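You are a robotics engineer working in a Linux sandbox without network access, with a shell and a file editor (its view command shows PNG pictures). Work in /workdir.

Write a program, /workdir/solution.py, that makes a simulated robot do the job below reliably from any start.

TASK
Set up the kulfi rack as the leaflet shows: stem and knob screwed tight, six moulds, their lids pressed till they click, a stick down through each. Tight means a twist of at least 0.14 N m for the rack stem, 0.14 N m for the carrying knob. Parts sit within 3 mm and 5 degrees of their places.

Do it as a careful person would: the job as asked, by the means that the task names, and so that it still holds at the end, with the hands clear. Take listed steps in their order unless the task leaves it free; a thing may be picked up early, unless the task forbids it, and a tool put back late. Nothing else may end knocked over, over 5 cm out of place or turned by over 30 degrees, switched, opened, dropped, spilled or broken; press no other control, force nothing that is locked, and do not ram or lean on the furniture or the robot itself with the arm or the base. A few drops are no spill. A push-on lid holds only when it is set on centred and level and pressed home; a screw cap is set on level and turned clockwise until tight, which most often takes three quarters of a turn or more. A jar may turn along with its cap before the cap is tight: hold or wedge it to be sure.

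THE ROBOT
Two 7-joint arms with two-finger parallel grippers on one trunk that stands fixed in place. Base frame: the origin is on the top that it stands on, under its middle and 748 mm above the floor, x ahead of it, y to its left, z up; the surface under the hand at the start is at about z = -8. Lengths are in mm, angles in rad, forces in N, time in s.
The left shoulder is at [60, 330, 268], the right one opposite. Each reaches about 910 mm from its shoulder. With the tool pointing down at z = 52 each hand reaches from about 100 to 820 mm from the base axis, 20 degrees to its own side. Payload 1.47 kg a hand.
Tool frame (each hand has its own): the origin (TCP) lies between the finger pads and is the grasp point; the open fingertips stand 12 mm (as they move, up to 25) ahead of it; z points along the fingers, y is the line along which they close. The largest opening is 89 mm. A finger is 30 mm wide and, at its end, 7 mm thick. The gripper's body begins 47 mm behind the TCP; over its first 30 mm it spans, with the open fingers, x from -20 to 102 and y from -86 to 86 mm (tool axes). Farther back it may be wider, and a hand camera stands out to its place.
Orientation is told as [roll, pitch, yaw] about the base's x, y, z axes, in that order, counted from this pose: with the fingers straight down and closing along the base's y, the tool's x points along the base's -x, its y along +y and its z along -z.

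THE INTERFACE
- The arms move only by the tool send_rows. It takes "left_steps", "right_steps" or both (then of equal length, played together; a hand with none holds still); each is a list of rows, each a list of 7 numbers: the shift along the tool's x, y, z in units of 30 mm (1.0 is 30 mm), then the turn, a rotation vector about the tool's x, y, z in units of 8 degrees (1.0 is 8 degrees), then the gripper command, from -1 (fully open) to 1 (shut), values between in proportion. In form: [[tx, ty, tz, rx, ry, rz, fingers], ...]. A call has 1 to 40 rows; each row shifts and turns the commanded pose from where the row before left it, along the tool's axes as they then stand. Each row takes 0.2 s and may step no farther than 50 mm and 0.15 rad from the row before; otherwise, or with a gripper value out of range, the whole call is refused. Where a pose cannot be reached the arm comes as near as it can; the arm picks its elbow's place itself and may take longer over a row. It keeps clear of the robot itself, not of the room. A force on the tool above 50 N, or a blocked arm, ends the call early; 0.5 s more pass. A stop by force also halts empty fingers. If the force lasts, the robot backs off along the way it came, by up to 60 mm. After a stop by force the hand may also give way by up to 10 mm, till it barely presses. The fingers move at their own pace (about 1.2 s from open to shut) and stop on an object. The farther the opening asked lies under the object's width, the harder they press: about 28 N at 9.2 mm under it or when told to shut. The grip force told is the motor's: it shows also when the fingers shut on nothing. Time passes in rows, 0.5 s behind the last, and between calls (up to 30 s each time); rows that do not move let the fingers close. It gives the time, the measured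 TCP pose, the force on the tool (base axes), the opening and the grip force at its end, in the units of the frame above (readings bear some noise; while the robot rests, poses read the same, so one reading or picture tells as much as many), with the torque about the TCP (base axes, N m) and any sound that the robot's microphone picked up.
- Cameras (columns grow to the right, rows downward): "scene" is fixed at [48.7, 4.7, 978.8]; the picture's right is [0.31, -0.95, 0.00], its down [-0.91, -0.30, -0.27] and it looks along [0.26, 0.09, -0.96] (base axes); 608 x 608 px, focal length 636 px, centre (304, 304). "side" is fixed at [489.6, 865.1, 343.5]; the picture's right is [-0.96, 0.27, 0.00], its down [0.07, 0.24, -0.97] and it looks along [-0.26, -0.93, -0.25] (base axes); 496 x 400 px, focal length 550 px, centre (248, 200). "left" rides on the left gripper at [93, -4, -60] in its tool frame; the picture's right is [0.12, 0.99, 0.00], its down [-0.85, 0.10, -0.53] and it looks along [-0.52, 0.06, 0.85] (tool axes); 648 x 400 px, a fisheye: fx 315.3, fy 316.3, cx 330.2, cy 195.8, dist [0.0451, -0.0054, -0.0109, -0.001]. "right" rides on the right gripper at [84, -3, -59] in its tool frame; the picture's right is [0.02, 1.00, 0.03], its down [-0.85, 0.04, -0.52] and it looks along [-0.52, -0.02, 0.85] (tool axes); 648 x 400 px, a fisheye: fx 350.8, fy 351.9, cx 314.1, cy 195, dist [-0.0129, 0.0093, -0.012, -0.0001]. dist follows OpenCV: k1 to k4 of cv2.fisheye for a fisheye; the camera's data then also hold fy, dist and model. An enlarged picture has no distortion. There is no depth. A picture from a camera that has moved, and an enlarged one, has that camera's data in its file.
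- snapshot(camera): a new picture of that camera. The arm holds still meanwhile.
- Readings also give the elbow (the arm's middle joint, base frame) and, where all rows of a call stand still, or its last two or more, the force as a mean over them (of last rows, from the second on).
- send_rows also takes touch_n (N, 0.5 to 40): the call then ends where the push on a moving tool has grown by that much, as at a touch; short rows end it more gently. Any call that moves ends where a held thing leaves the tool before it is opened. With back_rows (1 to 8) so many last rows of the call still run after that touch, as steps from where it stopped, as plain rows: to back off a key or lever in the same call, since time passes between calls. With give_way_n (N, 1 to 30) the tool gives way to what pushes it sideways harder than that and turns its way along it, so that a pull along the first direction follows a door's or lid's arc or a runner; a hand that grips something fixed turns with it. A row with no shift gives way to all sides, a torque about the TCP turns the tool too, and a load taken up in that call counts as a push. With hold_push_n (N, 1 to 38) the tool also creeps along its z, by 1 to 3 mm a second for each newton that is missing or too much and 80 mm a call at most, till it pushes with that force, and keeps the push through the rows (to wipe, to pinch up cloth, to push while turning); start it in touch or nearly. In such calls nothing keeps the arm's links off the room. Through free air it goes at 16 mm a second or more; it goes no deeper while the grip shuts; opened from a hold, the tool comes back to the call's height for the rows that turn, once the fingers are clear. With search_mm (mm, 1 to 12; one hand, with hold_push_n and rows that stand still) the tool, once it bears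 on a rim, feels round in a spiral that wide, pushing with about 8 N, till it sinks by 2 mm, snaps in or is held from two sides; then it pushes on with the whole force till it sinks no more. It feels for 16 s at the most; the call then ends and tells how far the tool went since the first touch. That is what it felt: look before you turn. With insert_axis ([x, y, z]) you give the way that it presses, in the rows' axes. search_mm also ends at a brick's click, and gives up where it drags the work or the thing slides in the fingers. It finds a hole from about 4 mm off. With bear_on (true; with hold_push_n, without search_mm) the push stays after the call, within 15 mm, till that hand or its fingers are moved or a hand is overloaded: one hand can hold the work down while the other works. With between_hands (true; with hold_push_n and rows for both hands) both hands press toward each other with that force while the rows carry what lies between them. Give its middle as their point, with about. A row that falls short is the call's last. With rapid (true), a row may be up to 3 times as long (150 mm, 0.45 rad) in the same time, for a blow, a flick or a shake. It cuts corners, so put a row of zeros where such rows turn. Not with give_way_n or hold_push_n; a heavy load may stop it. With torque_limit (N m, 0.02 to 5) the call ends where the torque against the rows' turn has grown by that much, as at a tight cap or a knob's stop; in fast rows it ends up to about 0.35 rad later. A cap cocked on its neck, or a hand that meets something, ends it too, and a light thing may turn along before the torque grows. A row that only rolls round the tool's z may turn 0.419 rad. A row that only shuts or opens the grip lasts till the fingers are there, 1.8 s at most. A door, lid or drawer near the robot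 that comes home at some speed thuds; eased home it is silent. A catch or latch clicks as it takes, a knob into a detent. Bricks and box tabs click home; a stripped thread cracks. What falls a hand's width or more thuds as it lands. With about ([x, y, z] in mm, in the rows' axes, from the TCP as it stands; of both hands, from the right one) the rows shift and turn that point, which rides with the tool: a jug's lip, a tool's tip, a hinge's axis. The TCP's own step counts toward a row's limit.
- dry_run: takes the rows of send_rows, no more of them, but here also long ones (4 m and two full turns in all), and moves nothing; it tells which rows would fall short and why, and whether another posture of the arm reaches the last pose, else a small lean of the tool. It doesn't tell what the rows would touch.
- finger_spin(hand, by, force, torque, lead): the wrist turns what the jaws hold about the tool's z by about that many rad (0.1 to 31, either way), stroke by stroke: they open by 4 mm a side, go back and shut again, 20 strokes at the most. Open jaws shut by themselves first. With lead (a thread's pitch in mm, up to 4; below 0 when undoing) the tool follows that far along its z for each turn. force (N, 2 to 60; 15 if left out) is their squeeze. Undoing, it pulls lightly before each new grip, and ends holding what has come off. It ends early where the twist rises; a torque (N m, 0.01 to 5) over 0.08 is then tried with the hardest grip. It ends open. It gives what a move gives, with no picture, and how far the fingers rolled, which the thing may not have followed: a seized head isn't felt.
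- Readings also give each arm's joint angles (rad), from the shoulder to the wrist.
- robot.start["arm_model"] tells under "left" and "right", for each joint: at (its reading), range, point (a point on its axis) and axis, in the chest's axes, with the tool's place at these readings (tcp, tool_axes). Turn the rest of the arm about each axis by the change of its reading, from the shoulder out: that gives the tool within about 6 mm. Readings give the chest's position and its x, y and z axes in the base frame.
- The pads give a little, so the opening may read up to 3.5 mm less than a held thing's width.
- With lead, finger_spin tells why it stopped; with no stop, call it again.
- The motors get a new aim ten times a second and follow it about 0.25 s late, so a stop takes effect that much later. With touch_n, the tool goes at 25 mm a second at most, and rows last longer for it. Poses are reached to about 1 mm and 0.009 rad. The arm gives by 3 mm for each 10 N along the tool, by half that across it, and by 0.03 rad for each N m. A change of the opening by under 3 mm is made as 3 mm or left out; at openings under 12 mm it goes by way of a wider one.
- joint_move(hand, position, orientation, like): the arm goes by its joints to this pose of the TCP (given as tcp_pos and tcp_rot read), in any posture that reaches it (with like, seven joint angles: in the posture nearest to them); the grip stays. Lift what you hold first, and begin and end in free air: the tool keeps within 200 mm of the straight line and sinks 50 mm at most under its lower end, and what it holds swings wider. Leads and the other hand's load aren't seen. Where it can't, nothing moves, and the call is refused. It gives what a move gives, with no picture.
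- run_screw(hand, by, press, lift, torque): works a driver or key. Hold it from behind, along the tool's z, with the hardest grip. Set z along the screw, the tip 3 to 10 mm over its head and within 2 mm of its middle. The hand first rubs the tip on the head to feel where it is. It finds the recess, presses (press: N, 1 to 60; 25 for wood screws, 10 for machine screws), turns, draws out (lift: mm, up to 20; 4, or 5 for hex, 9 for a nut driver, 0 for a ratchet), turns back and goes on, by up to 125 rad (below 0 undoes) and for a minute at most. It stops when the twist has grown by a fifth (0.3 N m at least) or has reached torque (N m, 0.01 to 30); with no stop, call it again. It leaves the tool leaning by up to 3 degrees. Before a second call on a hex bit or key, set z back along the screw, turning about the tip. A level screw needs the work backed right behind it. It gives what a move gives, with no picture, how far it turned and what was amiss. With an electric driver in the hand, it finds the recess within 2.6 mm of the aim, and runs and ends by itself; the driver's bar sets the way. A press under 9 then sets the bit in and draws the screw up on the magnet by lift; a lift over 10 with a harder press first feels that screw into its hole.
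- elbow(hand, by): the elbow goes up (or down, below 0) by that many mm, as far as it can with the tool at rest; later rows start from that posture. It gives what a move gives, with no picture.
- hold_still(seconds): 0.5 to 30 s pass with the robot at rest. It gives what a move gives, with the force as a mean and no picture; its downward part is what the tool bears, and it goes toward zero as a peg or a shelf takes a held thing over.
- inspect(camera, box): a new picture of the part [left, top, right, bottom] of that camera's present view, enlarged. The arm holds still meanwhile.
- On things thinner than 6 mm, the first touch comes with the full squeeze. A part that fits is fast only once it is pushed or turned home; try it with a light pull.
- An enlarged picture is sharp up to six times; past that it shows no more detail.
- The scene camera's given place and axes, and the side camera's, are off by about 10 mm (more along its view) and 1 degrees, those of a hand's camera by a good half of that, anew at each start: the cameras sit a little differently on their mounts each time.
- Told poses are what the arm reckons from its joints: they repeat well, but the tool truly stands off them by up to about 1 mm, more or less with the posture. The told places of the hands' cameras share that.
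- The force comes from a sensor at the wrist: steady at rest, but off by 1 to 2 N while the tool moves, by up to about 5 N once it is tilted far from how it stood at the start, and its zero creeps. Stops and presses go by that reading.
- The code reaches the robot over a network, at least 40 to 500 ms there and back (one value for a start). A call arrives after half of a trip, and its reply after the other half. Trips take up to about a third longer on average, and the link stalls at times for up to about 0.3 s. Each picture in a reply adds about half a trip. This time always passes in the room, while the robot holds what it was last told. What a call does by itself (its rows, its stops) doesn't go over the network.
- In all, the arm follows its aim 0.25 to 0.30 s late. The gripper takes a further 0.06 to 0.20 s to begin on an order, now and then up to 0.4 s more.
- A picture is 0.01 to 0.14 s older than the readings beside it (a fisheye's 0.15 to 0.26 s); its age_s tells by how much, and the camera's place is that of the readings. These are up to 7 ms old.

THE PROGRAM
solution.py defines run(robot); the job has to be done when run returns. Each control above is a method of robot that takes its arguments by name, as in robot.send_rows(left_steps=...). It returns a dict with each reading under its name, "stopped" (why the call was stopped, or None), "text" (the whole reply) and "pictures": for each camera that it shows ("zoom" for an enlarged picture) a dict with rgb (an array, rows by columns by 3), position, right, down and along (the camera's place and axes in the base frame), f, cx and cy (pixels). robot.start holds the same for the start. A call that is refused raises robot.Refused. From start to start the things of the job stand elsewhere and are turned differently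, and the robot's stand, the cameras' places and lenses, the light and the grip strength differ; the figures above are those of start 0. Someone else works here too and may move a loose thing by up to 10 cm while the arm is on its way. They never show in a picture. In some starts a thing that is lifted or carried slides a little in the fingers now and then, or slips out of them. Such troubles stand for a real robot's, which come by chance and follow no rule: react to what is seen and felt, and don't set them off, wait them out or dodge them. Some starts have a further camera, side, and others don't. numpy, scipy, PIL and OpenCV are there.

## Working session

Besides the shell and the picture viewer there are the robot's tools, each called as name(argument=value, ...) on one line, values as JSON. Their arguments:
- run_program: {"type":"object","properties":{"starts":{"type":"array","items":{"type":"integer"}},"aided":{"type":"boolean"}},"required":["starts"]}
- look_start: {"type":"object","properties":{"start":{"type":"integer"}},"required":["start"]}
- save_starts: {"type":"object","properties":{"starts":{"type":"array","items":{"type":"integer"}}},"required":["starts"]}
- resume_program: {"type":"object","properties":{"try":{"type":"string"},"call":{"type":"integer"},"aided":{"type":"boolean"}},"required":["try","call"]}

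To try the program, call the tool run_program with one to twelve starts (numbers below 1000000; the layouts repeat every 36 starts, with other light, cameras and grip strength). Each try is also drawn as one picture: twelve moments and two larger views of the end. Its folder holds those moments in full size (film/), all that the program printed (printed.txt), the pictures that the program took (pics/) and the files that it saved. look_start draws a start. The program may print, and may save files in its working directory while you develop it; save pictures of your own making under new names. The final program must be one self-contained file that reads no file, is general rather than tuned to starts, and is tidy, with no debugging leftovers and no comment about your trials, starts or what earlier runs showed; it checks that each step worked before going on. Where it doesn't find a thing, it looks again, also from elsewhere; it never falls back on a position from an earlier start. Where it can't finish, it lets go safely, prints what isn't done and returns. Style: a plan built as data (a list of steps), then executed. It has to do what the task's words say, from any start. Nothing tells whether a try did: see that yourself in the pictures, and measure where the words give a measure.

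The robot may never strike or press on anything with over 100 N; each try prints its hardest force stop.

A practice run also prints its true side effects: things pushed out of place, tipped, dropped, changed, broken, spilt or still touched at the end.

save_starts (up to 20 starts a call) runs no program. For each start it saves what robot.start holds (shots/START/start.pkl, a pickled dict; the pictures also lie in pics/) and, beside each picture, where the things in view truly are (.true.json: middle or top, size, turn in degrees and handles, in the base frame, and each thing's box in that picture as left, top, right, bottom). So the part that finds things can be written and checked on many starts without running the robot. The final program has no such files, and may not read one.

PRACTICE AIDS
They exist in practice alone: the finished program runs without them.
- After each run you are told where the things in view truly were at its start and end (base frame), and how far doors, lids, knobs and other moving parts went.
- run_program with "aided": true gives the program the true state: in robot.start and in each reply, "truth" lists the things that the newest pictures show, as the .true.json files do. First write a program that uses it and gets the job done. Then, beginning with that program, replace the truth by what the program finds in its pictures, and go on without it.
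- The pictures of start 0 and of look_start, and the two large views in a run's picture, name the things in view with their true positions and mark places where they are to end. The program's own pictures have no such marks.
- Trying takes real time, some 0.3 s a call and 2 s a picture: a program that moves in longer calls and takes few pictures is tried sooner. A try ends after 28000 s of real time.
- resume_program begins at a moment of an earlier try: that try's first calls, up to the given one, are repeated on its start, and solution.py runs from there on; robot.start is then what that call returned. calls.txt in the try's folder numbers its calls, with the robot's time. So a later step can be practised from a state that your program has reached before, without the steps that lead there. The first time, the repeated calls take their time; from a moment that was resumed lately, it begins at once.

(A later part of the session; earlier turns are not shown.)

```bash
cd /workdir && cat src/j_assemble.py
```

```text
# ---------------------------------------------------------------- assembling

@dataclass(frozen=True)
class Joint:
    """How a part goes onto the rack; heights are those of the part over its place."""
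    host: str       # the part that it goes onto, unless that is the rack itself
    entry: float    # where it may first touch
    rest: float     # it is in once it stands lower than this


JOINTS = {"stem": Joint(None, 14, 7), "knob": Joint("stem", 12, 9.5), "mould": Joint(None, 38, 2.5),
          "lid": Joint("mould", 7, 4.5), "stick": Joint("lid", 87, 3.5)}
SIGHTING_GAP = 28       # from a held part to its host while both are measured
THREAD_PITCH = 1.0
SNUG, TIGHT, TIGHT_ENOUGH = 0.07, 0.25, 0.19    # twists in N m
HELD_PRESS, FINGERTIP_PRESS = 20, 38            # forces on a lid
SPRING = 0.3            # how far the arm gives along the tool, in mm for each newton


def twisted(reply):
    """Whether a call ended at its torque limit."""
    if reply["stopped"] and "torque" not in reply["stopped"]:
        raise Trouble(reply["stopped"])
    return bool(reply["stopped"])


def sits(part, goal, height):
    """Whether a part stands over its goal, and at most so high."""
    offset = (part.middle - goal.middle) @ goal.pose[:3, :3]
    return (norm(offset[:2]) < 4 and offset[2] < height * goal.scale
            and angle_between(part.pose[:3, 2], goal.pose[:3, 2]) < 0.06 + 0.01 * height)


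def rolls(angle, stride, push=0.0):
    """Steps that advance along the tool by push and then roll about it."""
    count = max(1, int(np.ceil(abs(angle) / stride)))
    return [(0, 0, push, 0, 0, 0)] + [(0, 0, 0, 0, 0, angle / count)] * count


class Fitter:
    """Puts parts onto the rack and makes them fast."""

    def __init__(self, handler):
        self.handler, self.scout, self.pilot, self.world = handler, handler.scout, handler.pilot, handler.world
        self.clicked = set()

    def delivery(self, kind, seat, hand, grip):
        """A station at which a hand with some grip brings a part to its place."""
        goal = self.world.rack.member(kind, seat)
        rise = goal.pose[:3, 2] * (JOINTS[kind].entry * goal.scale + SIGHTING_GAP + 25)
        return self.handler.approach(hand, goal, goal.pose @ SPINS @ grip, rise)

    def fetch(self, kind, seat):
        """Have a part of a kind in a grip with which it can be brought to its place; gives the hand."""
        world, handler, delivery = self.world, self.handler, partial(self.delivery, kind, seat)
        hand = handler.holder()
        if hand and (hand.held.kind, hand.held.taken_at) == (kind, 0) and delivery(hand, inverse(hand.held.pose)):
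            return hand
        handler.unload()
        for _ in range(4):
            parts = sorted(world.parts(kind), key=lambda part: (part.tilt > 1, norm(part.middle - world.rack.top)))
            if not parts:
                raise Trouble(f"no {kind} was found")
            station = self.pilot.go(partial(handler.choose_pick, parts, delivery))
            if station:
                print("  pick", station.hand.name, station.pose[:3, 3], "lean %.2f" % angle_between(station.pose[:3, 2], -station.part.pose[:3, 2]), "open %.0f" % station.opening)  # DEV
                handler.pick(station)
                return station.hand
            handler.set_aside(parts)
        raise Trouble(f"no grip on a {kind} leads to its place")

    def sight(self, hand, seat):
        """Measure the held part and what it goes onto in one picture; gives the part as it is to stand."""
        rack, kind = self.world.rack, hand.held.kind
        goal = rack.member(kind, seat)
        host = JOINTS[kind].host and rack.member(JOINTS[kind].host, seat)
        view = hand.look(np.vstack([edge_points(part, hand.eye) for part in (hand.load, host) if part]), 8)
        share, seen = measure_held(view, hand.load, hand.pose)
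        dev_note("held", part=(kind, hand.load.pose), seen=seen.pose, share=share)  # DEV
        print("   held foot", (inverse(hand.pose) @ seen.pose - hand.held.pose)[:3, 3], "turn %.1f" % np.degrees(angle_between(seen.pose[:3, 2], hand.load.pose[:3, 2])), "share %.2f" % share)  # DEV
        if share > LIKELY:
            hand.held = seen.moved(inverse(hand.pose))
        if not host:
            return goal
        motion, share = match(view, host, shift(host.top), (2, 2, 0.5, 0.003, 0.003, 0.003), 3, hand.load.solids())
        dev_note("host", part=(host.kind, host.pose), seen=motion @ host.pose, share=share)  # DEV
        print("   host", host.moved(motion).top - host.top, "share %.2f" % share)  # DEV
        return goal.moved(motion) if share > LIKELY else goal

    def insert(self, station, seat):
        """From the hover, lower the held part into its place till it rests there."""
        hand, joint, axis = station.hand, JOINTS[station.part.kind], unit(station.rise)
        entry = joint.entry * self.world.scale

        def over(goal, height):
            return shift(axis * height) @ onto(hand.load.pose, goal.pose) @ hand.pose

        hand.move(over(self.world.rack.member(station.part.kind, seat), entry + SIGHTING_GAP))
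        hand.settle()
        goal = self.sight(hand, seat)
        hand.move(over(goal, entry + 8), tolerance=1.2, stride=10)
        for _ in range(2):
            hand.feel(over(goal, -3), TOUCH)
            self.handler.check_grip(hand)
            height = axis @ (hand.load.pose - goal.pose)[:3, 3]
            print("   rests at %.1f" % height, hand.reading("ft_force"))  # DEV
            if height < joint.rest * self.world.scale:
                return
        station.withdraw()
        raise Trouble(f"the {goal.kind} stuck {height:.0f} mm over its place")

    def press(self, station, seat, force, clicks):
        """Push a lid down with up to a force, and note it if more clicks have been heard than before."""
        hand = station.hand
        hand.feel(shift(-(SPRING * force + 5) * unit(station.rise)) @ hand.pose, force, stride=1)
        if hand.link.clicks > clicks:
            self.clicked.add(seat)

    def accept(self, hand, kind, seat):
        """Note a part as fitted if a hand's camera shows it in its place, and as loose if it only stands near it."""
        rack = self.world.rack
        goal, seen = rack.member(kind, seat), rack.member(kind, seat)
        if self.scout.examine(hand, seen, SURE[kind] - 0.1):
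            if sits(seen, goal, JOINTS[kind].rest):
                rack.fitted.append((kind, seat))
            else:
                self.world.add(seen)
        return (kind, seat) in rack.fitted

    def look_at_place(self, kind, seat):
        """Bring a camera to face a place on the rack from outside; gives the hand."""
        goal = self.world.rack.member(kind, seat)
        hand = self.scout.face(self.handler.hands, goal.top, 220, SLANTED, rotvec(goal.pose)[2])
        if hand is None:
            raise NoWay(f"the place of the {kind} can't be seen")
        return hand

    def set_on(self, kind, seat=None):
        """Bring a part to its place on the rack; a lid is pressed while it is still held."""
        scout, handler = self.scout, self.handler
        if kind in scout.missing() and not handler.holder():
            if self.accept(self.look_at_place(kind, seat), kind, seat):
                return
            if scout.lost_near is not None or not self.world.parts(kind):
                scout.survey()
        hand = self.fetch(kind, seat)
        station = handler.reach(partial(self.delivery, kind, seat, hand, inverse(hand.held.pose)), "its place")
        hand.settle()
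        handler.check_grip(hand)
        if not scout.track_rack(hand):
            scout.regain_rack(hand)
            station = handler.reach(partial(self.delivery, kind, seat, hand, inverse(hand.held.pose)), "its place")
        if norm(self.world.rack.member(kind, seat).top - station.part.top) > 4:
            raise Trouble("the rack has been moved")
        clicks = hand.link.clicks
        self.insert(station, seat)
        if kind == "lid":
            self.press(station, seat, HELD_PRESS, clicks)
        handler.release(station)
        hand.settle()
        if not self.accept(hand, kind, seat):
            scout.lost_near = station.part.middle
            raise Trouble(f"the {kind} isn't seen in its place")

    def roll_range(self, hand):
        """How far back and forth a hand can roll where it is."""
        angles = np.arange(-62, 63) * 0.1
        q = hand.joints + np.outer(angles, np.eye(7)[6] * hand.arm.side)
        balls = hand.balls(hand.width)
        solids = self.world.fixtures() + self.world.things(self.world.rack)
        free = ((q[:, 6] > hand.arm.low[6] + 0.25) & (q[:, 6] < hand.arm.high[6] - 0.25)
                & (gap_to_solids(placed(hand.arm.tool(q), balls), balls[:, 3], solids) > 10)
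                & (self.pilot.arm_gaps(hand, q, balls) > 5))
        return angles[~free & (angles < 0)].max() + 0.1, angles[~free & (angles > 0)].min() - 0.1

    def take_by(self, kind):
        """Bring a hand down round the stem or the knob on the rack, along its axis; gives the station."""
        world, handler = self.world, self.handler
        part = world.rack.member(kind, None)
        poses, rise = part.pose @ SPINS @ part.grip(0), 70 * part.pose[:3, 2]
        station = handler.reach(lambda: best(handler.approach(hand, part, poses, rise, things=world.things(world.rack))
                                             for hand in handler.hands), f"the {kind}")
        hand = station.hand
        hand.grip(station.opening)
        hand.settle()
        seen = replace(part)
        if not self.scout.examine(hand, seen, LIKELY, world.rack):
            self.scout.regain_rack(hand)
            raise Trouble(f"the {kind} isn't where it was")
        height = part.hold.height
        handler.descend(station, shift(seen.on_axis(height) - part.on_axis(height)) @ station.pose)
        return station

    def wind(self, station):
        """Turn what stands between the fingers clockwise, stroke by stroke, till it is tight."""
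        hand, snug, pushes = station.hand, False, itertools.cycle((12, 18, 8))
        for _ in range(24):
            hand.send(rolls(max(self.roll_range(hand)[0], -0.8 if snug else -np.inf), 0.41, -0.7))
            room, zero = self.roll_range(hand)[1], hand.twist
            hand.grip(0)
            if not hand.spans(station.part):
                raise Trouble(f"the fingers missed the {station.part.kind}")
            if snug:
                push = SPRING * next(pushes)
                if twisted(hand.send(rolls(min(room, 0.5), 0.04, push), torque_limit=TIGHT)):
                    return
                print("   slow twist %.2f" % (hand.twist - zero), hand.reading("ft_force"))  # DEV
                if hand.twist - zero > TIGHT_ENOUGH:
                    return
                snug = hand.twist - zero > SNUG
                hand.send(rolls(0, 1, 0.7 - push))
            else:
                push = 0.7 + THREAD_PITCH * room / (2 * np.pi)
                snug = twisted(hand.send(rolls(room, 0.41, push), torque_limit=SNUG))
                print("   stroke %.1f z %.1f twist %.2f" % (room, hand.pose[2, 3], hand.twist - zero), hand.reading("ft_force"))  # DEV
            hand.grip(station.part.width + 10)
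        raise Trouble(f"the {station.part.kind} doesn't come tight")

    def work_on(self, kind, action):
        """Do something with a hand round the stem or the knob, let go, and see where the rack stands then."""
        station = self.take_by(kind)
        try:
            action(station)
        finally:
            self.handler.release(station)
            station.hand.settle()
            if not self.scout.track_rack(station.hand):
                self.scout.regain_rack(station.hand)

    def screw_tight(self, kind):
        """Screw a part on, and see that it has gone all the way down."""
        self.work_on(kind, self.wind)
        rack, hand = self.world.rack, self.pilot.working
        seen = rack.member(kind, None)
        if not (self.scout.examine(hand, seen, LIKELY, rack) and sits(seen, rack.member(kind, None), 2.5)):
            raise Trouble(f"the {kind} isn't seen to be down")

    def carry_rack(self, place, station):
        hand, rack = station.hand, self.world.rack
        hand.grip(0)
        grip = inverse(rack.pose) @ hand.pose
        above, there = (onto(rack.pose, shift((*spot[:2], place[2]))) @ hand.pose for spot in (rack.pose[:3, 3], place))
        try:
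            hand.move(shift(10 * EZ) @ above, stride=4)
            hand.move(shift(10 * EZ) @ there, stride=12)
            hand.feel(shift(-4 * EZ) @ there, TOUCH + 3, stride=2)
        finally:
            rack.pose = hand.pose @ inverse(grip)

    def steady(self):
        """Carry the rack by its knob farther onto the mat, if it would tip over the mat's edge under a push."""
        world = self.world
        self.handler.unload()
        for _ in range(3):
            if world.footing() > -6:
                return
            place, in_way = world.room_for_rack()
            print("  steady", world.footing(), place - world.rack.pose[:3, 3], [part.kind for part in in_way])  # DEV
            for part in in_way:
                self.handler.set_aside([part], [post(shift(place), PLATE_RADIUS * world.scale, 0, 50)])
            self.work_on("knob", partial(self.carry_rack, place))
        raise Trouble("the rack still overhangs the mat's edge")

    def press_home(self, seat):
        """Press a lid with the fingertips if it hasn't clicked yet."""
        if seat in self.clicked:
            return
        lid, opening = self.world.rack.member("lid", seat), 14
        height = lid.shape.height * lid.scale + fingertip(opening) + 8
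        poses = lid.pose @ SPINS @ shift(EZ * height) @ turn(EX * np.pi)
        station = self.handler.reach(lambda: best(
            self.pilot.station(hand, poses, 60 * lid.pose[:3, 2], hand.balls(opening), self.world.things())
            for hand in self.handler.hands), "the lid")
        hand, clicks = station.hand, station.hand.link.clicks
        hand.grip(opening)
        try:
            hand.move(station.pose)
            hand.feel(shift(-12 * lid.pose[:3, 2]) @ station.pose, TOUCH)
            self.press(station, seat, FINGERTIP_PRESS, clicks)
        finally:
            station.withdraw()
        if seat not in self.clicked:
            raise Trouble("the lid didn't click")
```

run_program(starts=[40,43,62,66,90,48,87,59,63,68,47,50], aided=true)

```text
start 40: the program ran to its end; ended at 296 s after 119 calls; force stops 0; side effects: none; picture: runs/020_start40/film.png
truly, at the start (base frame, mm): mould rack middle [295.0, 20.0, 36.0], turned -81.0 degrees; kulfi mould middle [293.0, 298.0, 45.0], turned -60.0 degrees; bamboo stick middle [495.0, -8.0, 76.0], turned 97.0 degrees; kulfi mould middle [120.0, 152.0, 37.0], turned 68.0 degrees; bamboo stick middle [489.0, 40.0, 76.0], turned 97.0 degrees; kulfi mould middle [115.0, 55.0, 37.0], turned 72.0 degrees; bamboo stick middle [483.0, 89.0, 76.0], turned 97.0 degrees; kulfi mould middle [271.0, 196.0, 45.0], turned -134.0 degrees; bamboo stick middle [477.0, 138.0, 76.0], turned 97.0 degrees; kulfi mould middle [365.0, 223.0, 45.0], turned -35.0 degrees; bamboo stick middle [471.0, 187.0, 76.0], turned 97.0 degrees; kulfi mould middle [545.0, 304.0, 15.0], turned 92.0 degrees; bamboo stick middle [465.0, 236.0, 76.0], turned 97.0 degrees; rack stem middle [500.0, -73.0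, 66.0], turned -148.0 degrees; carrying knob middle [423.0, 42.0, 20.0], turned -68.0 degrees; mould lid middle [104.0, -174.0, 3.0], turned 143.0 degrees
truly, at the end (base frame, mm): mould rack middle [295.0, 20.0, 36.0], turned -81.0 degrees; kulfi mould middle [293.0, 298.0, 45.0], turned -60.0 degrees; bamboo stick middle [495.0, -8.0, 76.0], turned 97.0 degrees; kulfi mould middle [120.0, 152.0, 37.0], turned 68.0 degrees; bamboo stick middle [489.0, 40.0, 76.0], turned 97.0 degrees; kulfi mould middle [115.0, 55.0, 37.0], turned 72.0 degrees; bamboo stick middle [483.0, 89.0, 76.0], turned 97.0 degrees; kulfi mould middle [271.0, 196.0, 45.0], turned -134.0 degrees; bamboo stick middle [477.0, 138.0, 76.0], turned 97.0 degrees; kulfi mould middle [365.0, 223.0, 45.0], turned -35.0 degrees; bamboo stick middle [471.0, 187.0, 76.0], turned 97.0 degrees; kulfi mould middle [545.0, 304.0, 15.0], turned 92.0 degrees; bamboo stick middle [465.0, 236.0, 76.0], turned 97.0 degrees; rack stem middle [500.0, -73.0, 66.0], turned -148.0 degrees; carrying knob middle [423.0, 42.0, 20.0], turned -68.0 degrees; mould lid middle [104.0, -174.0, 3.0], turned 143.0 degrees
crew the stem tight; set the knob on; screw the knob tight; stand the rack firmly on the mat; put mould 1 in; put mould 2 in; put mould 3 in; put mould 4 in; put mould 5 in; put mould 6 in; set lid 1 on; click lid 1 home; set lid 2 on; click lid 2 home; set lid 3 on; click lid 3 home; set lid 4 on; click lid 4 home; set lid 5 on; click lid 5 home; set lid 6 on; click lid 6 home; put stick 1 in; put stick 2 in; put stick 3 in; put stick 4 in; put stick 5 in; put stick 6 in; take the hands clear

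start 43: the program ran to its end; ended at 1566 s after 775 calls; force stops 0; side effects: none; picture: runs/020_start43/film.png
truly, at the start (base frame, mm): mould rack middle [247.0, -113.0, 36.0], turned 53.0 degrees; kulfi mould middle [207.0, 61.0, 44.0], turned 106.0 degrees; bamboo stick middle [484.0, -58.0, 72.0], turned 102.0 degrees; kulfi mould middle [155.0, 199.0, 44.0], turned -159.0 degrees; bamboo stick middle [475.0, -14.0, 72.0], turned 102.0 degrees; kulfi mould middle [209.0, 181.0, 44.0], turned 6.0 degrees; bamboo stick middle [461.0, 29.0, 72.0], turned 108.0 degrees; kulfi mould middle [97.0, 64.0, 17.0], turned 117.0 degrees; bamboo stick middle [456.0, 73.0, 72.0], turned 102.0 degrees; kulfi mould middle [381.0, 64.0, 44.0], turned -171.0 degrees; bamboo stick middle [443.0, 115.0, 72.0], turned 101.0 degrees; kulfi mould middle [269.0, 167.0, 44.0], turned -35.0 degrees; bamboo stick middle [438.0, 161.0, 72.0], turned 102.0 degrees; rack stem middle [511.0, -184.0, 63.0], turned 139.0 degrees; carrying knob middle [437.0, -125.0, 21.0], turned -64.0 degrees; mould lid middle [254.0, -419.0, 11.0], turned 16.0 degrees
truly, at the end (base frame, mm): mould rack middle [247.0, -113.0, 36.0], turned 53.0 degrees; kulfi mould middle [207.0, 61.0, 44.0], turned 106.0 degrees; bamboo stick middle [484.0, -58.0, 72.0], turned 102.0 degrees; kulfi mould middle [155.0, 199.0, 44.0], turned -159.0 degrees; bamboo stick middle [475.0, -14.0, 72.0], turned 102.0 degrees; kulfi mould middle [209.0, 181.0, 44.0], turned 6.0 degrees; bamboo stick middle [461.0, 29.0, 72.0], turned 108.0 degrees; kulfi mould middle [97.0, 64.0, 17.0], turned 117.0 degrees; bamboo stick middle [456.0, 73.0, 72.0], turned 102.0 degrees; kulfi mould middle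 [381.0, 64.0, 44.0], turned -171.0 degrees; bamboo stick middle [443.0, 115.0, 72.0], turned 101.0 degrees; kulfi mould middle [269.0, 167.0, 44.0], turned -35.0 degrees; bamboo stick middle [438.0, 161.0, 72.0], turned 102.0 degrees; rack stem middle [547.0, -225.0, 32.0], turned 53.0 degrees; carrying knob middle [437.0, -125.0, 21.0], turned -64.0 degrees; mould lid middle [254.0, -419.0, 11.0], turned 16.0 degrees
crew the stem tight; set the knob on; screw the knob tight; stand the rack firmly on the mat; put mould 1 in; put mould 2 in; put mould 3 in; put mould 4 in; put mould 5 in; put mould 6 in; set lid 1 on; click lid 1 home; set lid 2 on; click lid 2 home; set lid 3 on; click lid 3 home; set lid 4 on; click lid 4 home; set lid 5 on; click lid 5 home; set lid 6 on; click lid 6 home; put stick 1 in; put stick 2 in; put stick 3 in; put stick 4 in; put stick 5 in; put stick 6 in; take the hands clear

start 62: the program ran to its end; ended at 1503 s after 780 calls; force stops 0; side effects: kulfi stick is still touched; picture: runs/020_start62/film.png
truly, at the start (base frame, mm): mould rack middle [323.0, 48.0, 29.0], turned -94.0 degrees; kulfi mould middle [118.0, 92.0, 29.0], turned 43.0 degrees; bamboo stick middle [550.0, 244.0, 64.0], turned -97.0 degrees; kulfi mould middle [220.0, 359.0, 9.0], turned -92.0 degrees; bamboo stick middle [540.0, 202.0, 64.0], turned -97.0 degrees; kulfi mould middle [347.0, 262.0, 37.0], turned -39.0 degrees; bamboo stick middle [535.0, 159.0, 64.0], turned -97.0 degrees; kulfi mould middle [211.0, 299.0, 10.0], turned -101.0 degrees; bamboo stick middle [530.0, 116.0, 64.0], turned -97.0 degrees; kulfi mould middle [421.0, 213.0, 37.0], turned 134.0 degrees; bamboo stick middle [524.0, 73.0, 64.0], turned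 -97.0 degrees; kulfi mould middle [470.0, 344.0, 37.0], turned -165.0 degrees; bamboo stick middle [519.0, 30.0, 64.0], turned -97.0 degrees; rack stem middle [491.0, -95.0, 55.0], turned 55.0 degrees; carrying knob middle [430.0, 111.0, 15.0], turned 89.0 degrees; mould lid middle [189.0, 164.0, -1.0], turned 14.0 degrees
truly, at the end (base frame, mm): mould rack middle [327.0, 54.0, 29.0], turned -94.0 degrees; kulfi mould middle [380.0, 81.0, 41.0], turned 38.0 degrees; bamboo stick middle [550.0, 246.0, 64.0], turned -97.0 degrees; kulfi mould middle [376.0, 21.0, 41.0], turned -139.0 degrees; bamboo stick middle [539.0, 203.0, 64.0], turned -98.0 degrees; kulfi mould middle [331.0, 115.0, 41.0], turned 116.0 degrees; bamboo stick middle [534.0, 160.0, 64.0], turned -98.0 degrees; kulfi mould middle [323.0, -5.0, 41.0], turned -155.0 degrees; bamboo stick middle [531.0, 518.0, 177.0], turned -119.0 degrees; kulfi mould middle [276.0, 88.0, 41.0], turned 114.0 degrees; bamboo stick middle [331.0, 114.0, 69.0], turned -149.0 degrees; kulfi mould middle [272.0, 27.0, 41.0], turned 169.0 degrees; bamboo stick middle [380.0, 81.0, 69.0], turned -84.0 degrees; rack stem middle [327.0, 54.0, 99.0], turned 99.0 degrees; carrying knob middle [327.0, 54.0, 156.0], turned 133.0 degrees; mould lid middle [331.0, 115.0, 81.0], turned 79.0 degrees
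s place
put the held part down: no free place can be reached
put the held part down: no free place can be reached
put the held part down: no free place can be reached
put the held part down: no free place can be reached
put the held part down: no free place can be reached
put the held part down: no free place can be reached
== [take the hands clear] call 780 sim 1503 real 2863 cpu 711
Not done: put stick 2 in; put stick 3 in; put stick 4 in; put stick 5 in; put stick 6 in; take the hands clear

start 66: the program ran to its end; ended at 1387 s after 768 calls; force stops 0; side effects: none; picture: runs/020_start66/film.png
truly, at the start (base frame, mm): mould rack middle [306.0, -52.0, 30.0], turned -96.0 degrees; kulfi mould middle [372.0, 264.0, 38.0], turned 63.0 degrees; bamboo stick middle [490.0, -97.0, 66.0], turned 71.0 degrees; kulfi mould middle [107.0, 95.0, 30.0], turned -178.0 degrees; bamboo stick middle [506.0, -59.0, 66.0], turned 71.0 degrees; kulfi mould middle [165.0, 13.0, 30.0], turned -165.0 degrees; bamboo stick middle [520.0, -17.0, 66.0], turned 71.0 degrees; kulfi mould middle [222.0, 254.0, 10.0], turned -49.0 degrees; bamboo stick middle [532.0, 27.0, 66.0], turned 71.0 degrees; kulfi mould middle [438.0, -21.0, 38.0], turned -76.0 degrees; bamboo stick middle [548.0, 73.0, 66.0], turned 71.0 degrees; kulfi mould middle [461.0, 259.0, 38.0], turned 84.0 degrees; bamboo stick middle [561.0, 112.0, 66.0], turned 71.0 degrees; rack stem middle [484.0, -186.0, 57.0], turned -140.0 degrees; carrying knob middle [494.0, -267.0, 15.0], turned -110.0 degrees; mould lid middle [195.0, -176.0, 7.0], turned 65.0 degrees
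truly, at the end (base frame, mm): mould rack middle [310.0, -49.0, 30.0], turned -89.0 degrees; kulfi mould middle [257.0, -81.0, 43.0], turned 107.0 degrees; bamboo stick middle [363.0, -16.0, 71.0], turned 71.0 degrees; kulfi mould middle [256.0, -19.0, 43.0], turned -24.0 degrees; bamboo stick middle [310.0, 14.0, 71.0], turned 12.0 degrees; kulfi mould middle [310.0, 14.0, 43.0], turned -112.0 degrees; bamboo stick middle [255.0, -19.0, 71.0], turned 51.0 degrees; kulfi mould middle [365.0, -79.0, 43.0], turned 40.0 degrees; bamboo stick middle [256.0, -81.0, 71.0], turned 95.0 degrees; kulfi mould middle [363.0, -17.0, 43.0], turned 176.0 degrees; bamboo stick middle [357.0, -144.0, 1.0], turned -52.0 degrees; kulfi mould middle [312.0, -112.0, 43.0], turned 128.0 degrees; bamboo stick middle [560.0, 112.0, 66.0], turned 71.0 degrees; rack stem middle [310.0, -49.0, 102.0], turned -153.0 degrees; carrying knob middle [310.0, -49.0, 162.0], turned 114.0 degrees; mould lid middle [310.0, 14.0, 83.0], turned 170.0 degrees
ck 5 in: the stick isn't where it was
  pick left [532.7  28.2 133.2] lean 0.00 open 18
   examine stick [532.7  27.4  67. ] tilt 0.2 moved [-0.1 -1.   0. ] share 0.21 False
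   examine stick block [526.7   7.1  13.6] tilt 0.3 moved [ 0.2 -0.2  0.1] share 0.93 True
put stick 5 in: the stick isn't where it was
== [put the held part down] call 765 sim 1382 real 2611 cpu 545
== [take the hands clear] call 766 sim 1387 real 2614 cpu 545
Not done: put stick 5 in; put stick 6 in; take the hands clear

start 90: the program ran to its end; ended at 881 s after 456 calls; force stops 0; side effects: none; picture: runs/020_start90/film.png
truly, at the start (base frame, mm): mould rack middle [204.0, 94.0, 28.0], turned 81.0 degrees; kulfi mould middle [314.0, 346.0, 37.0], turned 36.0 degrees; bamboo stick middle [512.0, 61.0, 66.0], turned 83.0 degrees; kulfi mould middle [224.0, 460.0, 29.0], turned 112.0 degrees; bamboo stick middle [518.0, 106.0, 66.0], turned 83.0 degrees; kulfi mould middle [207.0, 346.0, 29.0], turned -39.0 degrees; bamboo stick middle [524.0, 151.0, 66.0], turned 83.0 degrees; kulfi mould middle [186.0, 220.0, 9.0], turned 88.0 degrees; bamboo stick middle [529.0, 196.0, 66.0], turned 83.0 degrees; kulfi mould middle [462.0, 170.0, 37.0], turned -121.0 degrees; bamboo stick middle [535.0, 241.0, 66.0], turned 83.0 degrees; kulfi mould middle [377.0, 391.0, 37.0], turned 130.0 degrees; bamboo stick middle [541.0, 286.0, 66.0], turned 83.0 degrees; rack stem middle [517.0, -46.0, 57.0], turned 38.0 degrees; carrying knob middle [517.0, -115.0, 14.0], turned 176.0 degrees; mould lid middle [234.0, -120.0, 6.0], turned 166.0 degrees
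truly, at the end (base frame, mm): mould rack middle [296.0, 101.0, 29.0], turned 83.0 degrees; kulfi mould middle [304.0, 164.0, 42.0], turned 121.0 degrees; bamboo stick middle [512.0, 61.0, 66.0], turned 83.0 degrees; kulfi mould middle [289.0, 37.0, 42.0], turned 28.0 degrees; bamboo stick middle [518.0, 106.0, 66.0], turned 83.0 degrees; kulfi mould middle [245.0, 139.0, 42.0], turned 167.0 degrees; bamboo stick middle [524.0, 151.0, 66.0], turned 83.0 degrees; kulfi mould middle [347.0, 63.0, 42.0], turned 138.0 degrees; bamboo stick middle [529.0, 196.0, 66.0], turned 83.0 degrees; kulfi mould middle [355.0, 126.0, 42.0], turned 29.0 degrees; bamboo stick middle [535.0, 241.0, 66.0], turned 83.0 degrees; kulfi mould middle [238.0, 75.0, 42.0], turned 44.0 degrees; bamboo stick middle [541.0, 286.0, 66.0], turned 83.0 degrees; rack stem middle [296.0, 101.0, 102.0], turned -117.0 degrees; carrying knob middle [296.0, 101.0, 162.0], turned -86.0 degrees; mould lid middle [235.0, -120.0, 6.0], turned 166.0 degrees
d 1 home: the lid didn't click
click lid 1 home: the lid didn't click
== [put the held part down] call 455 sim 876 real 1806 cpu 298
== [take the hands clear] call 456 sim 881 real 1810 cpu 299
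Not done: click lid 1 home; set lid 2 on; click lid 2 home; set lid 3 on; click lid 3 home; set lid 4 on; click lid 4 home; set lid 5 on; click lid 5 home; set lid 6 on; click lid 6 home; put stick 1 in; put stick 2 in; put stick 3 in; put stick 4 in; put stick 5 in; put stick 6 in; take the hands clear

start 48: the program ran to its end; ended at 744 s after 463 calls; force stops 0; side effects: none; picture: runs/020_start48/film.png
truly, at the start (base frame, mm): mould rack middle [242.0, -173.0, 36.0], turned -13.0 degrees; kulfi mould middle [221.0, 12.0, 44.0], turned -108.0 degrees; bamboo stick middle [478.0, -189.0, 76.0], turned 99.0 degrees; kulfi mould middle [155.0, 54.0, 44.0], turned -21.0 degrees; bamboo stick middle [470.0, -140.0, 76.0], turned 99.0 degrees; kulfi mould middle [66.0, -190.0, 37.0], turned -119.0 degrees; bamboo stick middle [462.0, -87.0, 76.0], turned 121.0 degrees; kulfi mould middle [228.0, 107.0, 44.0], turned -176.0 degrees; bamboo stick middle [456.0, -41.0, 76.0], turned 99.0 degrees; kulfi mould middle [385.0, -197.0, 44.0], turned -30.0 degrees; bamboo stick middle [446.0, 6.0, 76.0], turned 99.0 degrees; kulfi mould middle [337.0, 115.0, 44.0], turned 56.0 degrees; bamboo stick middle [435.0, 57.0, 76.0], turned 101.0 degrees; rack stem middle [493.0, -287.0, 66.0], turned -38.0 degrees; carrying knob middle [406.0, -117.0, 19.0], turned 6.0 degrees; mould lid middle [88.0, -437.0, 3.0], turned 165.0 degrees
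truly, at the end (base frame, mm): mould rack middle [243.0, -171.0, 36.0], turned -15.0 degrees; kulfi mould middle [176.0, -154.0, 50.0], turned -123.0 degrees; bamboo stick middle [478.0, -189.0, 76.0], turned 99.0 degrees; kulfi mould middle [194.0, -221.0, 50.0], turned -25.0 degrees; bamboo stick middle [470.0, -140.0, 76.0], turned 99.0 degrees; kulfi mould middle [225.0, -104.0, 50.0], turned 5.0 degrees; bamboo stick middle [462.0, -87.0, 76.0], turned 121.0 degrees; kulfi mould middle [261.0, -238.0, 50.0], turned -161.0 degrees; bamboo stick middle [457.0, -41.0, 76.0], turned 99.0 degrees; kulfi mould middle [292.0, -124.0, 50.0], turned 67.0 degrees; bamboo stick middle [446.0, 6.0, 76.0], turned 99.0 degrees; kulfi mould middle [309.0, -190.0, 50.0], turned 91.0 degrees; bamboo stick middle [435.0, 57.0, 76.0], turned 100.0 degrees; rack stem middle [243.0, -171.0, 116.0], turned -146.0 degrees; carrying knob middle [243.0, -171.0, 181.0], turned -147.0 degrees; mould lid middle [88.0, -437.0, 3.0], turned 165.0 degrees
id']
   examine lid [272.6 126.6  10.1] tilt 0.4 moved [-0.3 -0.3  0.6] share 0.85 True
== [put the held part down] call 429 sim 737 real 1213 cpu 127
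== [take the hands clear] call 432 sim 744 real 1217 cpu 127
Not done: set lid 2 on; click lid 2 home; set lid 3 on; click lid 3 home; set lid 4 on; click lid 4 home; set lid 5 on; click lid 5 home; set lid 6 on; click lid 6 home; put stick 1 in; put stick 2 in; put stick 3 in; put stick 4 in; put stick 5 in; put stick 6 in; take the hands clear

start 87: the program ran to its end; ended at 1198 s after 670 calls; force stops 0; side effects: none; picture: runs/020_start87/film.png
truly, at the start (base frame, mm): mould rack middle [198.0, 58.0, 30.0], turned -91.0 degrees; kulfi mould middle [260.0, 221.0, 40.0], turned 161.0 degrees; bamboo stick middle [507.0, -23.0, 68.0], turned 78.0 degrees; kulfi mould middle [324.0, 243.0, 40.0], turned 162.0 degrees; bamboo stick middle [520.0, 21.0, 68.0], turned 78.0 degrees; kulfi mould middle [396.0, 145.0, 40.0], turned 169.0 degrees; bamboo stick middle [526.0, 66.0, 68.0], turned 78.0 degrees; kulfi mould middle [336.0, 355.0, 40.0], turned -143.0 degrees; bamboo stick middle [535.0, 111.0, 68.0], turned 78.0 degrees; kulfi mould middle [457.0, 109.0, 40.0], turned -31.0 degrees; bamboo stick middle [549.0, 154.0, 68.0], turned 78.0 degrees; kulfi mould middle [408.0, 327.0, 40.0], turned 153.0 degrees; bamboo stick middle [554.0, 200.0, 68.0], turned 78.0 degrees; rack stem middle [501.0, -116.0, 60.0], turned -53.0 degrees; carrying knob middle [383.0, -107.0, 17.0], turned -146.0 degrees; mould lid middle [286.0, -109.0, 9.0], turned 29.0 degrees
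truly, at the end (base frame, mm): mould rack middle [291.0, 33.0, 32.0], turned -95.0 degrees; kulfi mould middle [240.0, 71.0, 45.0], turned -94.0 degrees; bamboo stick middle [348.0, 60.0, 73.0], turned 97.0 degrees; kulfi mould middle [235.0, 6.0, 45.0], turned -161.0 degrees; bamboo stick middle [296.0, 96.0, 73.0], turned 148.0 degrees; kulfi mould middle [348.0, 60.0, 45.0], turned 21.0 degrees; bamboo stick middle [239.0, 71.0, 73.0], turned 54.0 degrees; kulfi mould middle [343.0, -3.0, 45.0], turned -90.0 degrees; bamboo stick middle [235.0, 6.0, 73.0], turned 164.0 degrees; kulfi mould middle [297.0, 97.0, 45.0], turned -27.0 degrees; bamboo stick middle [286.0, -30.0, 73.0], turned -107.0 degrees; kulfi mould middle [286.0, -29.0, 45.0], turned -151.0 degrees; bamboo stick middle [342.0, -3.0, 73.0], turned -105.0 degrees; rack stem middle [291.0, 33.0, 105.0], turned 132.0 degrees; carrying knob middle [291.0, 33.0, 165.0], turned -115.0 degrees; mould lid middle [348.0, 60.0, 86.0], turned 44.0 degrees
6 open 19
   examine stick [553.6 199.5  68. ] tilt 3.8 moved [-7.4 -4.3 -0.3] share 0.66 True
   rack [291.6  33.8  -0.5] [ 0.1 -0.3 25.1] share 0.45
   held foot [ 1.5  0.2 -1.2] turn 0.7 share 0.66
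   host [-0.1 -0.5  0.1] share 0.68
   rests at 1.0 [-0.8  0.5  0.8]
   examine stick [342.8  -2.6  72. ] tilt 0.7 moved [-0.8 -0.1  0. ] share 0.64 True
== [put stick 6 in] call 669 sim 1192 real 1866 cpu 204
== [take the hands clear] call 670 sim 1198 real 1869 cpu 204
The kulfi rack is set up.

start 59: the program ran to its end; ended at 2189 s after 1171 calls; force stops 0; side effects: none; picture: runs/020_start59/film.png
truly, at the start (base frame, mm): mould rack middle [276.0, -44.0, 35.0], turned 173.0 degrees; kulfi mould middle [124.0, 195.0, 36.0], turned -141.0 degrees; bamboo stick middle [477.0, -82.0, 74.0], turned 81.0 degrees; kulfi mould middle [227.0, 191.0, 43.0], turned 120.0 degrees; bamboo stick middle [484.0, -34.0, 74.0], turned 81.0 degrees; kulfi mould middle [249.0, 97.0, 43.0], turned 78.0 degrees; bamboo stick middle [492.0, 19.0, 74.0], turned 61.0 degrees; kulfi mould middle [301.0, 278.0, 43.0], turned 36.0 degrees; bamboo stick middle [500.0, 62.0, 74.0], turned 81.0 degrees; kulfi mould middle [373.0, 176.0, 43.0], turned -54.0 degrees; bamboo stick middle [505.0, 115.0, 74.0], turned 85.0 degrees; kulfi mould middle [504.0, 222.0, 43.0], turned -5.0 degrees; bamboo stick middle [515.0, 163.0, 74.0], turned 74.0 degrees; rack stem middle [464.0, -165.0, 65.0], turned -127.0 degrees; carrying knob middle [405.0, -109.0, 19.0], turned -138.0 degrees; mould lid middle [63.0, -235.0, 2.0], turned 53.0 degrees
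truly, at the end (base frame, mm): mould rack middle [277.0, -43.0, 35.0], turned 171.0 degrees; kulfi mould middle [235.0, -97.0, 49.0], turned 160.0 degrees; bamboo stick middle [477.0, -82.0, 74.0], turned 81.0 degrees; kulfi mould middle [209.0, -32.0, 49.0], turned 119.0 degrees; bamboo stick middle [485.0, -34.0, 74.0], turned 81.0 degrees; kulfi mould middle [319.0, 11.0, 49.0], turned -32.0 degrees; bamboo stick middle [492.0, 19.0, 74.0], turned 62.0 degrees; kulfi mould middle [302.0, -107.0, 49.0], turned 65.0 degrees; bamboo stick middle [500.0, 62.0, 74.0], turned 81.0 degrees; kulfi mould middle [252.0, 20.0, 49.0], turned -45.0 degrees; bamboo stick middle [505.0, 115.0, 74.0], turned 85.0 degrees; kulfi mould middle [344.0, -53.0, 49.0], turned 174.0 degrees; bamboo stick middle [514.0, 163.0, 74.0], turned 74.0 degrees; rack stem middle [277.0, -43.0, 113.0], turned 129.0 degrees; carrying knob middle [277.0, -43.0, 178.0], turned 132.0 degrees; mould lid middle [63.0, -235.0, 2.0], turned 53.0 degrees
] None right ['lid']
set lid 1 on: no lid was found
== [put the held part down] call 1166 sim 2161 real 2981 cpu 685
== [take the hands clear] call 1169 sim 2189 real 2995 cpu 685
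Not done: set lid 1 on; click lid 1 home; set lid 2 on; click lid 2 home; set lid 3 on; click lid 3 home; set lid 4 on; click lid 4 home; set lid 5 on; click lid 5 home; set lid 6 on; click lid 6 home; put stick 1 in; put stick 2 in; put stick 3 in; put stick 4 in; put stick 5 in; put stick 6 in; take the hands clear

start 63: the program ran to its end; ended at 1271 s after 897 calls; force stops 0; side effects: none; picture: runs/020_start63/film.png
truly, at the start (base frame, mm): mould rack middle [184.0, 96.0, 33.0], turned 88.0 degrees; kulfi mould middle [298.0, 335.0, 41.0], turned -24.0 degrees; bamboo stick middle [416.0, 12.0, 68.0], turned 82.0 degrees; kulfi mould middle [252.0, 269.0, 41.0], turned 13.0 degrees; bamboo stick middle [425.0, 55.0, 68.0], turned 97.0 degrees; kulfi mould middle [150.0, 272.0, 34.0], turned -30.0 degrees; bamboo stick middle [432.0, 94.0, 68.0], turned 82.0 degrees; kulfi mould middle [179.0, 391.0, 34.0], turned 158.0 degrees; bamboo stick middle [434.0, 138.0, 68.0], turned 82.0 degrees; kulfi mould middle [285.0, -26.0, 41.0], turned 118.0 degrees; bamboo stick middle [441.0, 185.0, 68.0], turned 82.0 degrees; kulfi mould middle [394.0, 382.0, 41.0], turned 179.0 degrees; bamboo stick middle [447.0, 224.0, 68.0], turned 82.0 degrees; rack stem middle [372.0, -82.0, 60.0], turned -2.0 degrees; carrying knob middle [336.0, 32.0, 19.0], turned 86.0 degrees; mould lid middle [128.0, -95.0, 11.0], turned 174.0 degrees
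truly, at the end (base frame, mm): mould rack middle [184.0, 96.0, 33.0], turned 88.0 degrees; kulfi mould middle [298.0, 335.0, 41.0], turned -24.0 degrees; bamboo stick middle [416.0, 12.0, 68.0], turned 82.0 degrees; kulfi mould middle [252.0, 269.0, 41.0], turned 13.0 degrees; bamboo stick middle [425.0, 55.0, 68.0], turned 97.0 degrees; kulfi mould middle [150.0, 272.0, 34.0], turned -30.0 degrees; bamboo stick middle [432.0, 94.0, 68.0], turned 82.0 degrees; kulfi mould middle [179.0, 391.0, 34.0], turned 158.0 degrees; bamboo stick middle [434.0, 138.0, 68.0], turned 82.0 degrees; kulfi mould middle [285.0, -26.0, 41.0], turned 118.0 degrees; bamboo stick middle [441.0, 185.0, 68.0], turned 82.0 degrees; kulfi mould middle [394.0, 382.0, 41.0], turned 179.0 degrees; bamboo stick middle [447.0, 224.0, 68.0], turned 82.0 degrees; rack stem middle [372.0, -82.0, 60.0], turned -2.0 degrees; carrying knob middle [336.0, 32.0, 19.0], turned 86.0 degrees; mould lid middle [128.0, -95.0, 11.0], turned 174.0 degrees
crew the stem tight; set the knob on; screw the knob tight; stand the rack firmly on the mat; put mould 1 in; put mould 2 in; put mould 3 in; put mould 4 in; put mould 5 in; put mould 6 in; set lid 1 on; click lid 1 home; set lid 2 on; click lid 2 home; set lid 3 on; click lid 3 home; set lid 4 on; click lid 4 home; set lid 5 on; click lid 5 home; set lid 6 on; click lid 6 home; put stick 1 in; put stick 2 in; put stick 3 in; put stick 4 in; put stick 5 in; put stick 6 in; take the hands clear

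start 68: the program ran to its end; ended at 1202 s after 684 calls; force stops 0; side effects: none; picture: runs/020_start68/film.png
truly, at the start (base frame, mm): mould rack middle [226.0, 12.0, 29.0], turned -98.0 degrees; kulfi mould middle [272.0, 146.0, 37.0], turned -45.0 degrees; bamboo stick middle [505.0, -33.0, 64.0], turned 88.0 degrees; kulfi mould middle [294.0, 305.0, 37.0], turned 111.0 degrees; bamboo stick middle [507.0, 11.0, 64.0], turned 88.0 degrees; kulfi mould middle [357.0, 211.0, 37.0], turned 154.0 degrees; bamboo stick middle [509.0, 54.0, 64.0], turned 88.0 degrees; kulfi mould middle [162.0, 186.0, 29.0], turned -47.0 degrees; bamboo stick middle [511.0, 97.0, 64.0], turned 88.0 degrees; kulfi mould middle [460.0, 151.0, 37.0], turned -176.0 degrees; bamboo stick middle [513.0, 141.0, 64.0], turned 88.0 degrees; kulfi mould middle [549.0, 236.0, 37.0], turned -7.0 degrees; bamboo stick middle [514.0, 184.0, 64.0], turned 88.0 degrees; rack stem middle [472.0, -140.0, 56.0], turned -33.0 degrees; carrying knob middle [475.0, -257.0, 15.0], turned -21.0 degrees; mould lid middle [154.0, -222.0, 3.0], turned 142.0 degrees
truly, at the end (base frame, mm): mould rack middle [270.0, 9.0, 29.0], turned -89.0 degrees; kulfi mould middle [322.0, 41.0, 42.0], turned -165.0 degrees; bamboo stick middle [269.0, 71.0, 69.0], turned 1.0 degrees; kulfi mould middle [271.0, -51.0, 42.0], turned -158.0 degrees; bamboo stick middle [321.0, 41.0, 69.0], turned 121.0 degrees; kulfi mould middle [216.0, 39.0, 42.0], turned 174.0 degrees; bamboo stick middle [216.0, 39.0, 69.0], turned 124.0 degrees; kulfi mould middle [269.0, 71.0, 42.0], turned 62.0 degrees; bamboo stick middle [218.0, -21.0, 69.0], turned 101.0 degrees; kulfi mould middle [218.0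, -21.0, 42.0], turned -126.0 degrees; bamboo stick middle [271.0, -51.0, 69.0], turned 14.0 degrees; kulfi mould middle [322.0, -20.0, 42.0], turned 111.0 degrees; bamboo stick middle [322.0, -19.0, 69.0], turned 64.0 degrees; rack stem middle [270.0, 9.0, 99.0], turned 80.0 degrees; carrying knob middle [270.0, 9.0, 157.0], turned 11.0 degrees; mould lid middle [218.0, -21.0, 81.0], turned 33.0 degrees
0.00 open 18
   examine stick [515.5 184.   65.3] tilt 3.0 moved [-5.7  2.  -0.1] share 0.69 True
   rack [270.2   9.4  -0.7] [-0.  -0.1 30.8] share 0.54
   held foot [-1.4  0.2  0.2] turn 0.8 share 0.85
   host [ 0.1 -0.2  0. ] share 0.75
   rests at 1.2 [0.3 0.3 0.3]
   examine stick [322.9 -19.7  68.4] tilt 0.4 moved [-0.2  0.7  0. ] share 0.65 True
== [put stick 6 in] call 681 sim 1194 real 1868 cpu 200
== [take the hands clear] call 684 sim 1202 real 1872 cpu 200
The kulfi rack is set up.

start 47: the program ran to its end; ended at 1146 s after 701 calls; force stops 0; side effects: none; picture: runs/020_start47/film.png
truly, at the start (base frame, mm): mould rack middle [213.0, -9.0, 32.0], turned 152.0 degrees; kulfi mould middle [133.0, 240.0, 32.0], turned 128.0 degrees; bamboo stick middle [483.0, -74.0, 66.0], turned 94.0 degrees; kulfi mould middle [252.0, 204.0, 39.0], turned 74.0 degrees; bamboo stick middle [483.0, -35.0, 66.0], turned 94.0 degrees; kulfi mould middle [242.0, 308.0, 39.0], turned -81.0 degrees; bamboo stick middle [482.0, 8.0, 66.0], turned 94.0 degrees; kulfi mould middle [322.0, 183.0, 39.0], turned -14.0 degrees; bamboo stick middle [475.0, 50.0, 66.0], turned 94.0 degrees; kulfi mould middle [400.0, 115.0, 39.0], turned 70.0 degrees; bamboo stick middle [472.0, 96.0, 66.0], turned 94.0 degrees; kulfi mould middle [406.0, 297.0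, 39.0], turned -106.0 degrees; bamboo stick middle [469.0, 135.0, 66.0], turned 94.0 degrees; rack stem middle [469.0, -156.0, 58.0], turned 157.0 degrees; carrying knob middle [357.0, 52.0, 18.0], turned 60.0 degrees; mould lid middle [223.0, -183.0, 10.0], turned -90.0 degrees
truly, at the end (base frame, mm): mould rack middle [237.0, -8.0, 32.0], turned 157.0 degrees; kulfi mould middle [189.0, -43.0, 44.0], turned 51.0 degrees; bamboo stick middle [189.0, -43.0, 71.0], turned 14.0 degrees; kulfi mould middle [182.0, 16.0, 44.0], turned 157.0 degrees; bamboo stick middle [229.0, 51.0, 71.0], turned -23.0 degrees; kulfi mould middle [244.0, -67.0, 44.0], turned -56.0 degrees; bamboo stick middle [284.0, 27.0, 71.0], turned 77.0 degrees; kulfi mould middle [230.0, 51.0, 44.0], turned 111.0 degrees; bamboo stick middle [182.0, 16.0, 71.0], turned 116.0 degrees; kulfi mould middle [284.0, 28.0, 44.0], turned -66.0 degrees; bamboo stick middle [244.0, -68.0, 71.0], turned 56.0 degrees; kulfi mould middle [291.0, -31.0, 44.0], turned -41.0 degrees; bamboo stick middle [291.0, -31.0, 71.0], turned 98.0 degrees; rack stem middle [237.0, -8.0, 101.0], turned -41.0 degrees; carrying knob middle [237.0, -8.0, 157.0], turned -4.0 degrees; mould lid middle [230.0, 51.0, 83.0], turned -129.0 degrees
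0.13 open 18
   examine stick [469.9 134.9  66.2] tilt 3.8 moved [-4.5 -4.1 -0.2] share 0.71 True
   rack [237.1  -7.8   3.4] [ 0.1  0.1 36.8] share 0.45
   held foot [-0.6 -0.5 -0.1] turn 0.4 share 0.68
   host [0.1 0.7 0. ] share 0.70
   rests at 0.1 [-0.3  0.1  0.3]
   examine stick [291.3 -30.6  70.7] tilt 0.4 moved [-0.6  0.8  0. ] share 0.63 True
== [put stick 6 in] call 699 sim 1142 real 1840 cpu 209
== [take the hands clear] call 700 sim 1146 real 1842 cpu 209
The kulfi rack is set up.

start 50: the program ran to its end; ended at 1101 s after 647 calls; force stops 0; side effects: none; picture: runs/020_start50/film.png
truly, at the start (base frame, mm): mould rack middle [288.0, -36.0, 37.0], turned 176.0 degrees; kulfi mould middle [281.0, 108.0, 45.0], turned 179.0 degrees; bamboo stick middle [445.0, -83.0, 75.0], turned 82.0 degrees; kulfi mould middle [93.0, 235.0, 37.0], turned 76.0 degrees; bamboo stick middle [452.0, -37.0, 75.0], turned 82.0 degrees; kulfi mould middle [108.0, 51.0, 37.0], turned -104.0 degrees; bamboo stick middle [458.0, 10.0, 75.0], turned 82.0 degrees; kulfi mould middle [243.0, 174.0, 45.0], turned -27.0 degrees; bamboo stick middle [463.0, 61.0, 75.0], turned 84.0 degrees; kulfi mould middle [352.0, 123.0, 45.0], turned -13.0 degrees; bamboo stick middle [471.0, 102.0, 75.0], turned 82.0 degrees; kulfi mould middle [440.0, 219.0, 45.0], turned -178.0 degrees; bamboo stick middle [477.0, 149.0, 75.0], turned 82.0 degrees; rack stem middle [465.0, -205.0, 65.0], turned -111.0 degrees; carrying knob middle [438.0, -284.0, 21.0], turned -8.0 degrees; mould lid middle [41.0, -156.0, 5.0], turned -126.0 degrees
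truly, at the end (base frame, mm): mould rack middle [289.0, -37.0, 37.0], turned 179.0 degrees; kulfi mould middle [322.0, 18.0, 50.0], turned -85.0 degrees; bamboo stick middle [323.0, 18.0, 80.0], turned 133.0 degrees; kulfi mould middle [353.0, -38.0, 50.0], turned 70.0 degrees; bamboo stick middle [255.0, 19.0, 80.0], turned 149.0 degrees; kulfi mould middle [223.0, -36.0, 50.0], turned 51.0 degrees; bamboo stick middle [222.0, -36.0, 80.0], turned 129.0 degrees; kulfi mould middle [256.0, -94.0, 50.0], turned 27.0 degrees; bamboo stick middle [255.0, -94.0, 80.0], turned 20.0 degrees; kulfi mould middle [256.0, 19.0, 50.0], turned 100.0 degrees; bamboo stick middle [321.0, -96.0, 80.0], turned 83.0 degrees; kulfi mould middle [321.0, -95.0, 50.0], turned -122.0 degrees; bamboo stick middle [353.0, -38.0, 80.0], turned 39.0 degrees; rack stem middle [289.0, -37.0, 112.0], turned 167.0 degrees; carrying knob middle [289.0, -37.0, 174.0], turned 46.0 degrees; mould lid middle [256.0, -94.0, 93.0], turned 50.0 degrees
0 open 19
   examine stick [477.  148.3  75. ] tilt 3.0 moved [-0.7 -5.8 -0.1] share 0.68 True
   rack [288.7 -37.5   6.3] [-0.  -0.1 59.1] share 0.44
   held foot [-2.1  0.4 -0.7] turn 1.2 share 0.77
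   host [-0.8  0.1  0. ] share 0.67
   rests at 0.6 [ 0.7 -0.2  0.8]
   examine stick [353.2 -38.3  80.5] tilt 0.3 moved [-0.8  0.3  0. ] share 0.63 True
== [put stick 6 in] call 644 sim 1096 real 1772 cpu 203
== [take the hands clear] call 645 sim 1101 real 1776 cpu 203
The kulfi rack is set up.
```

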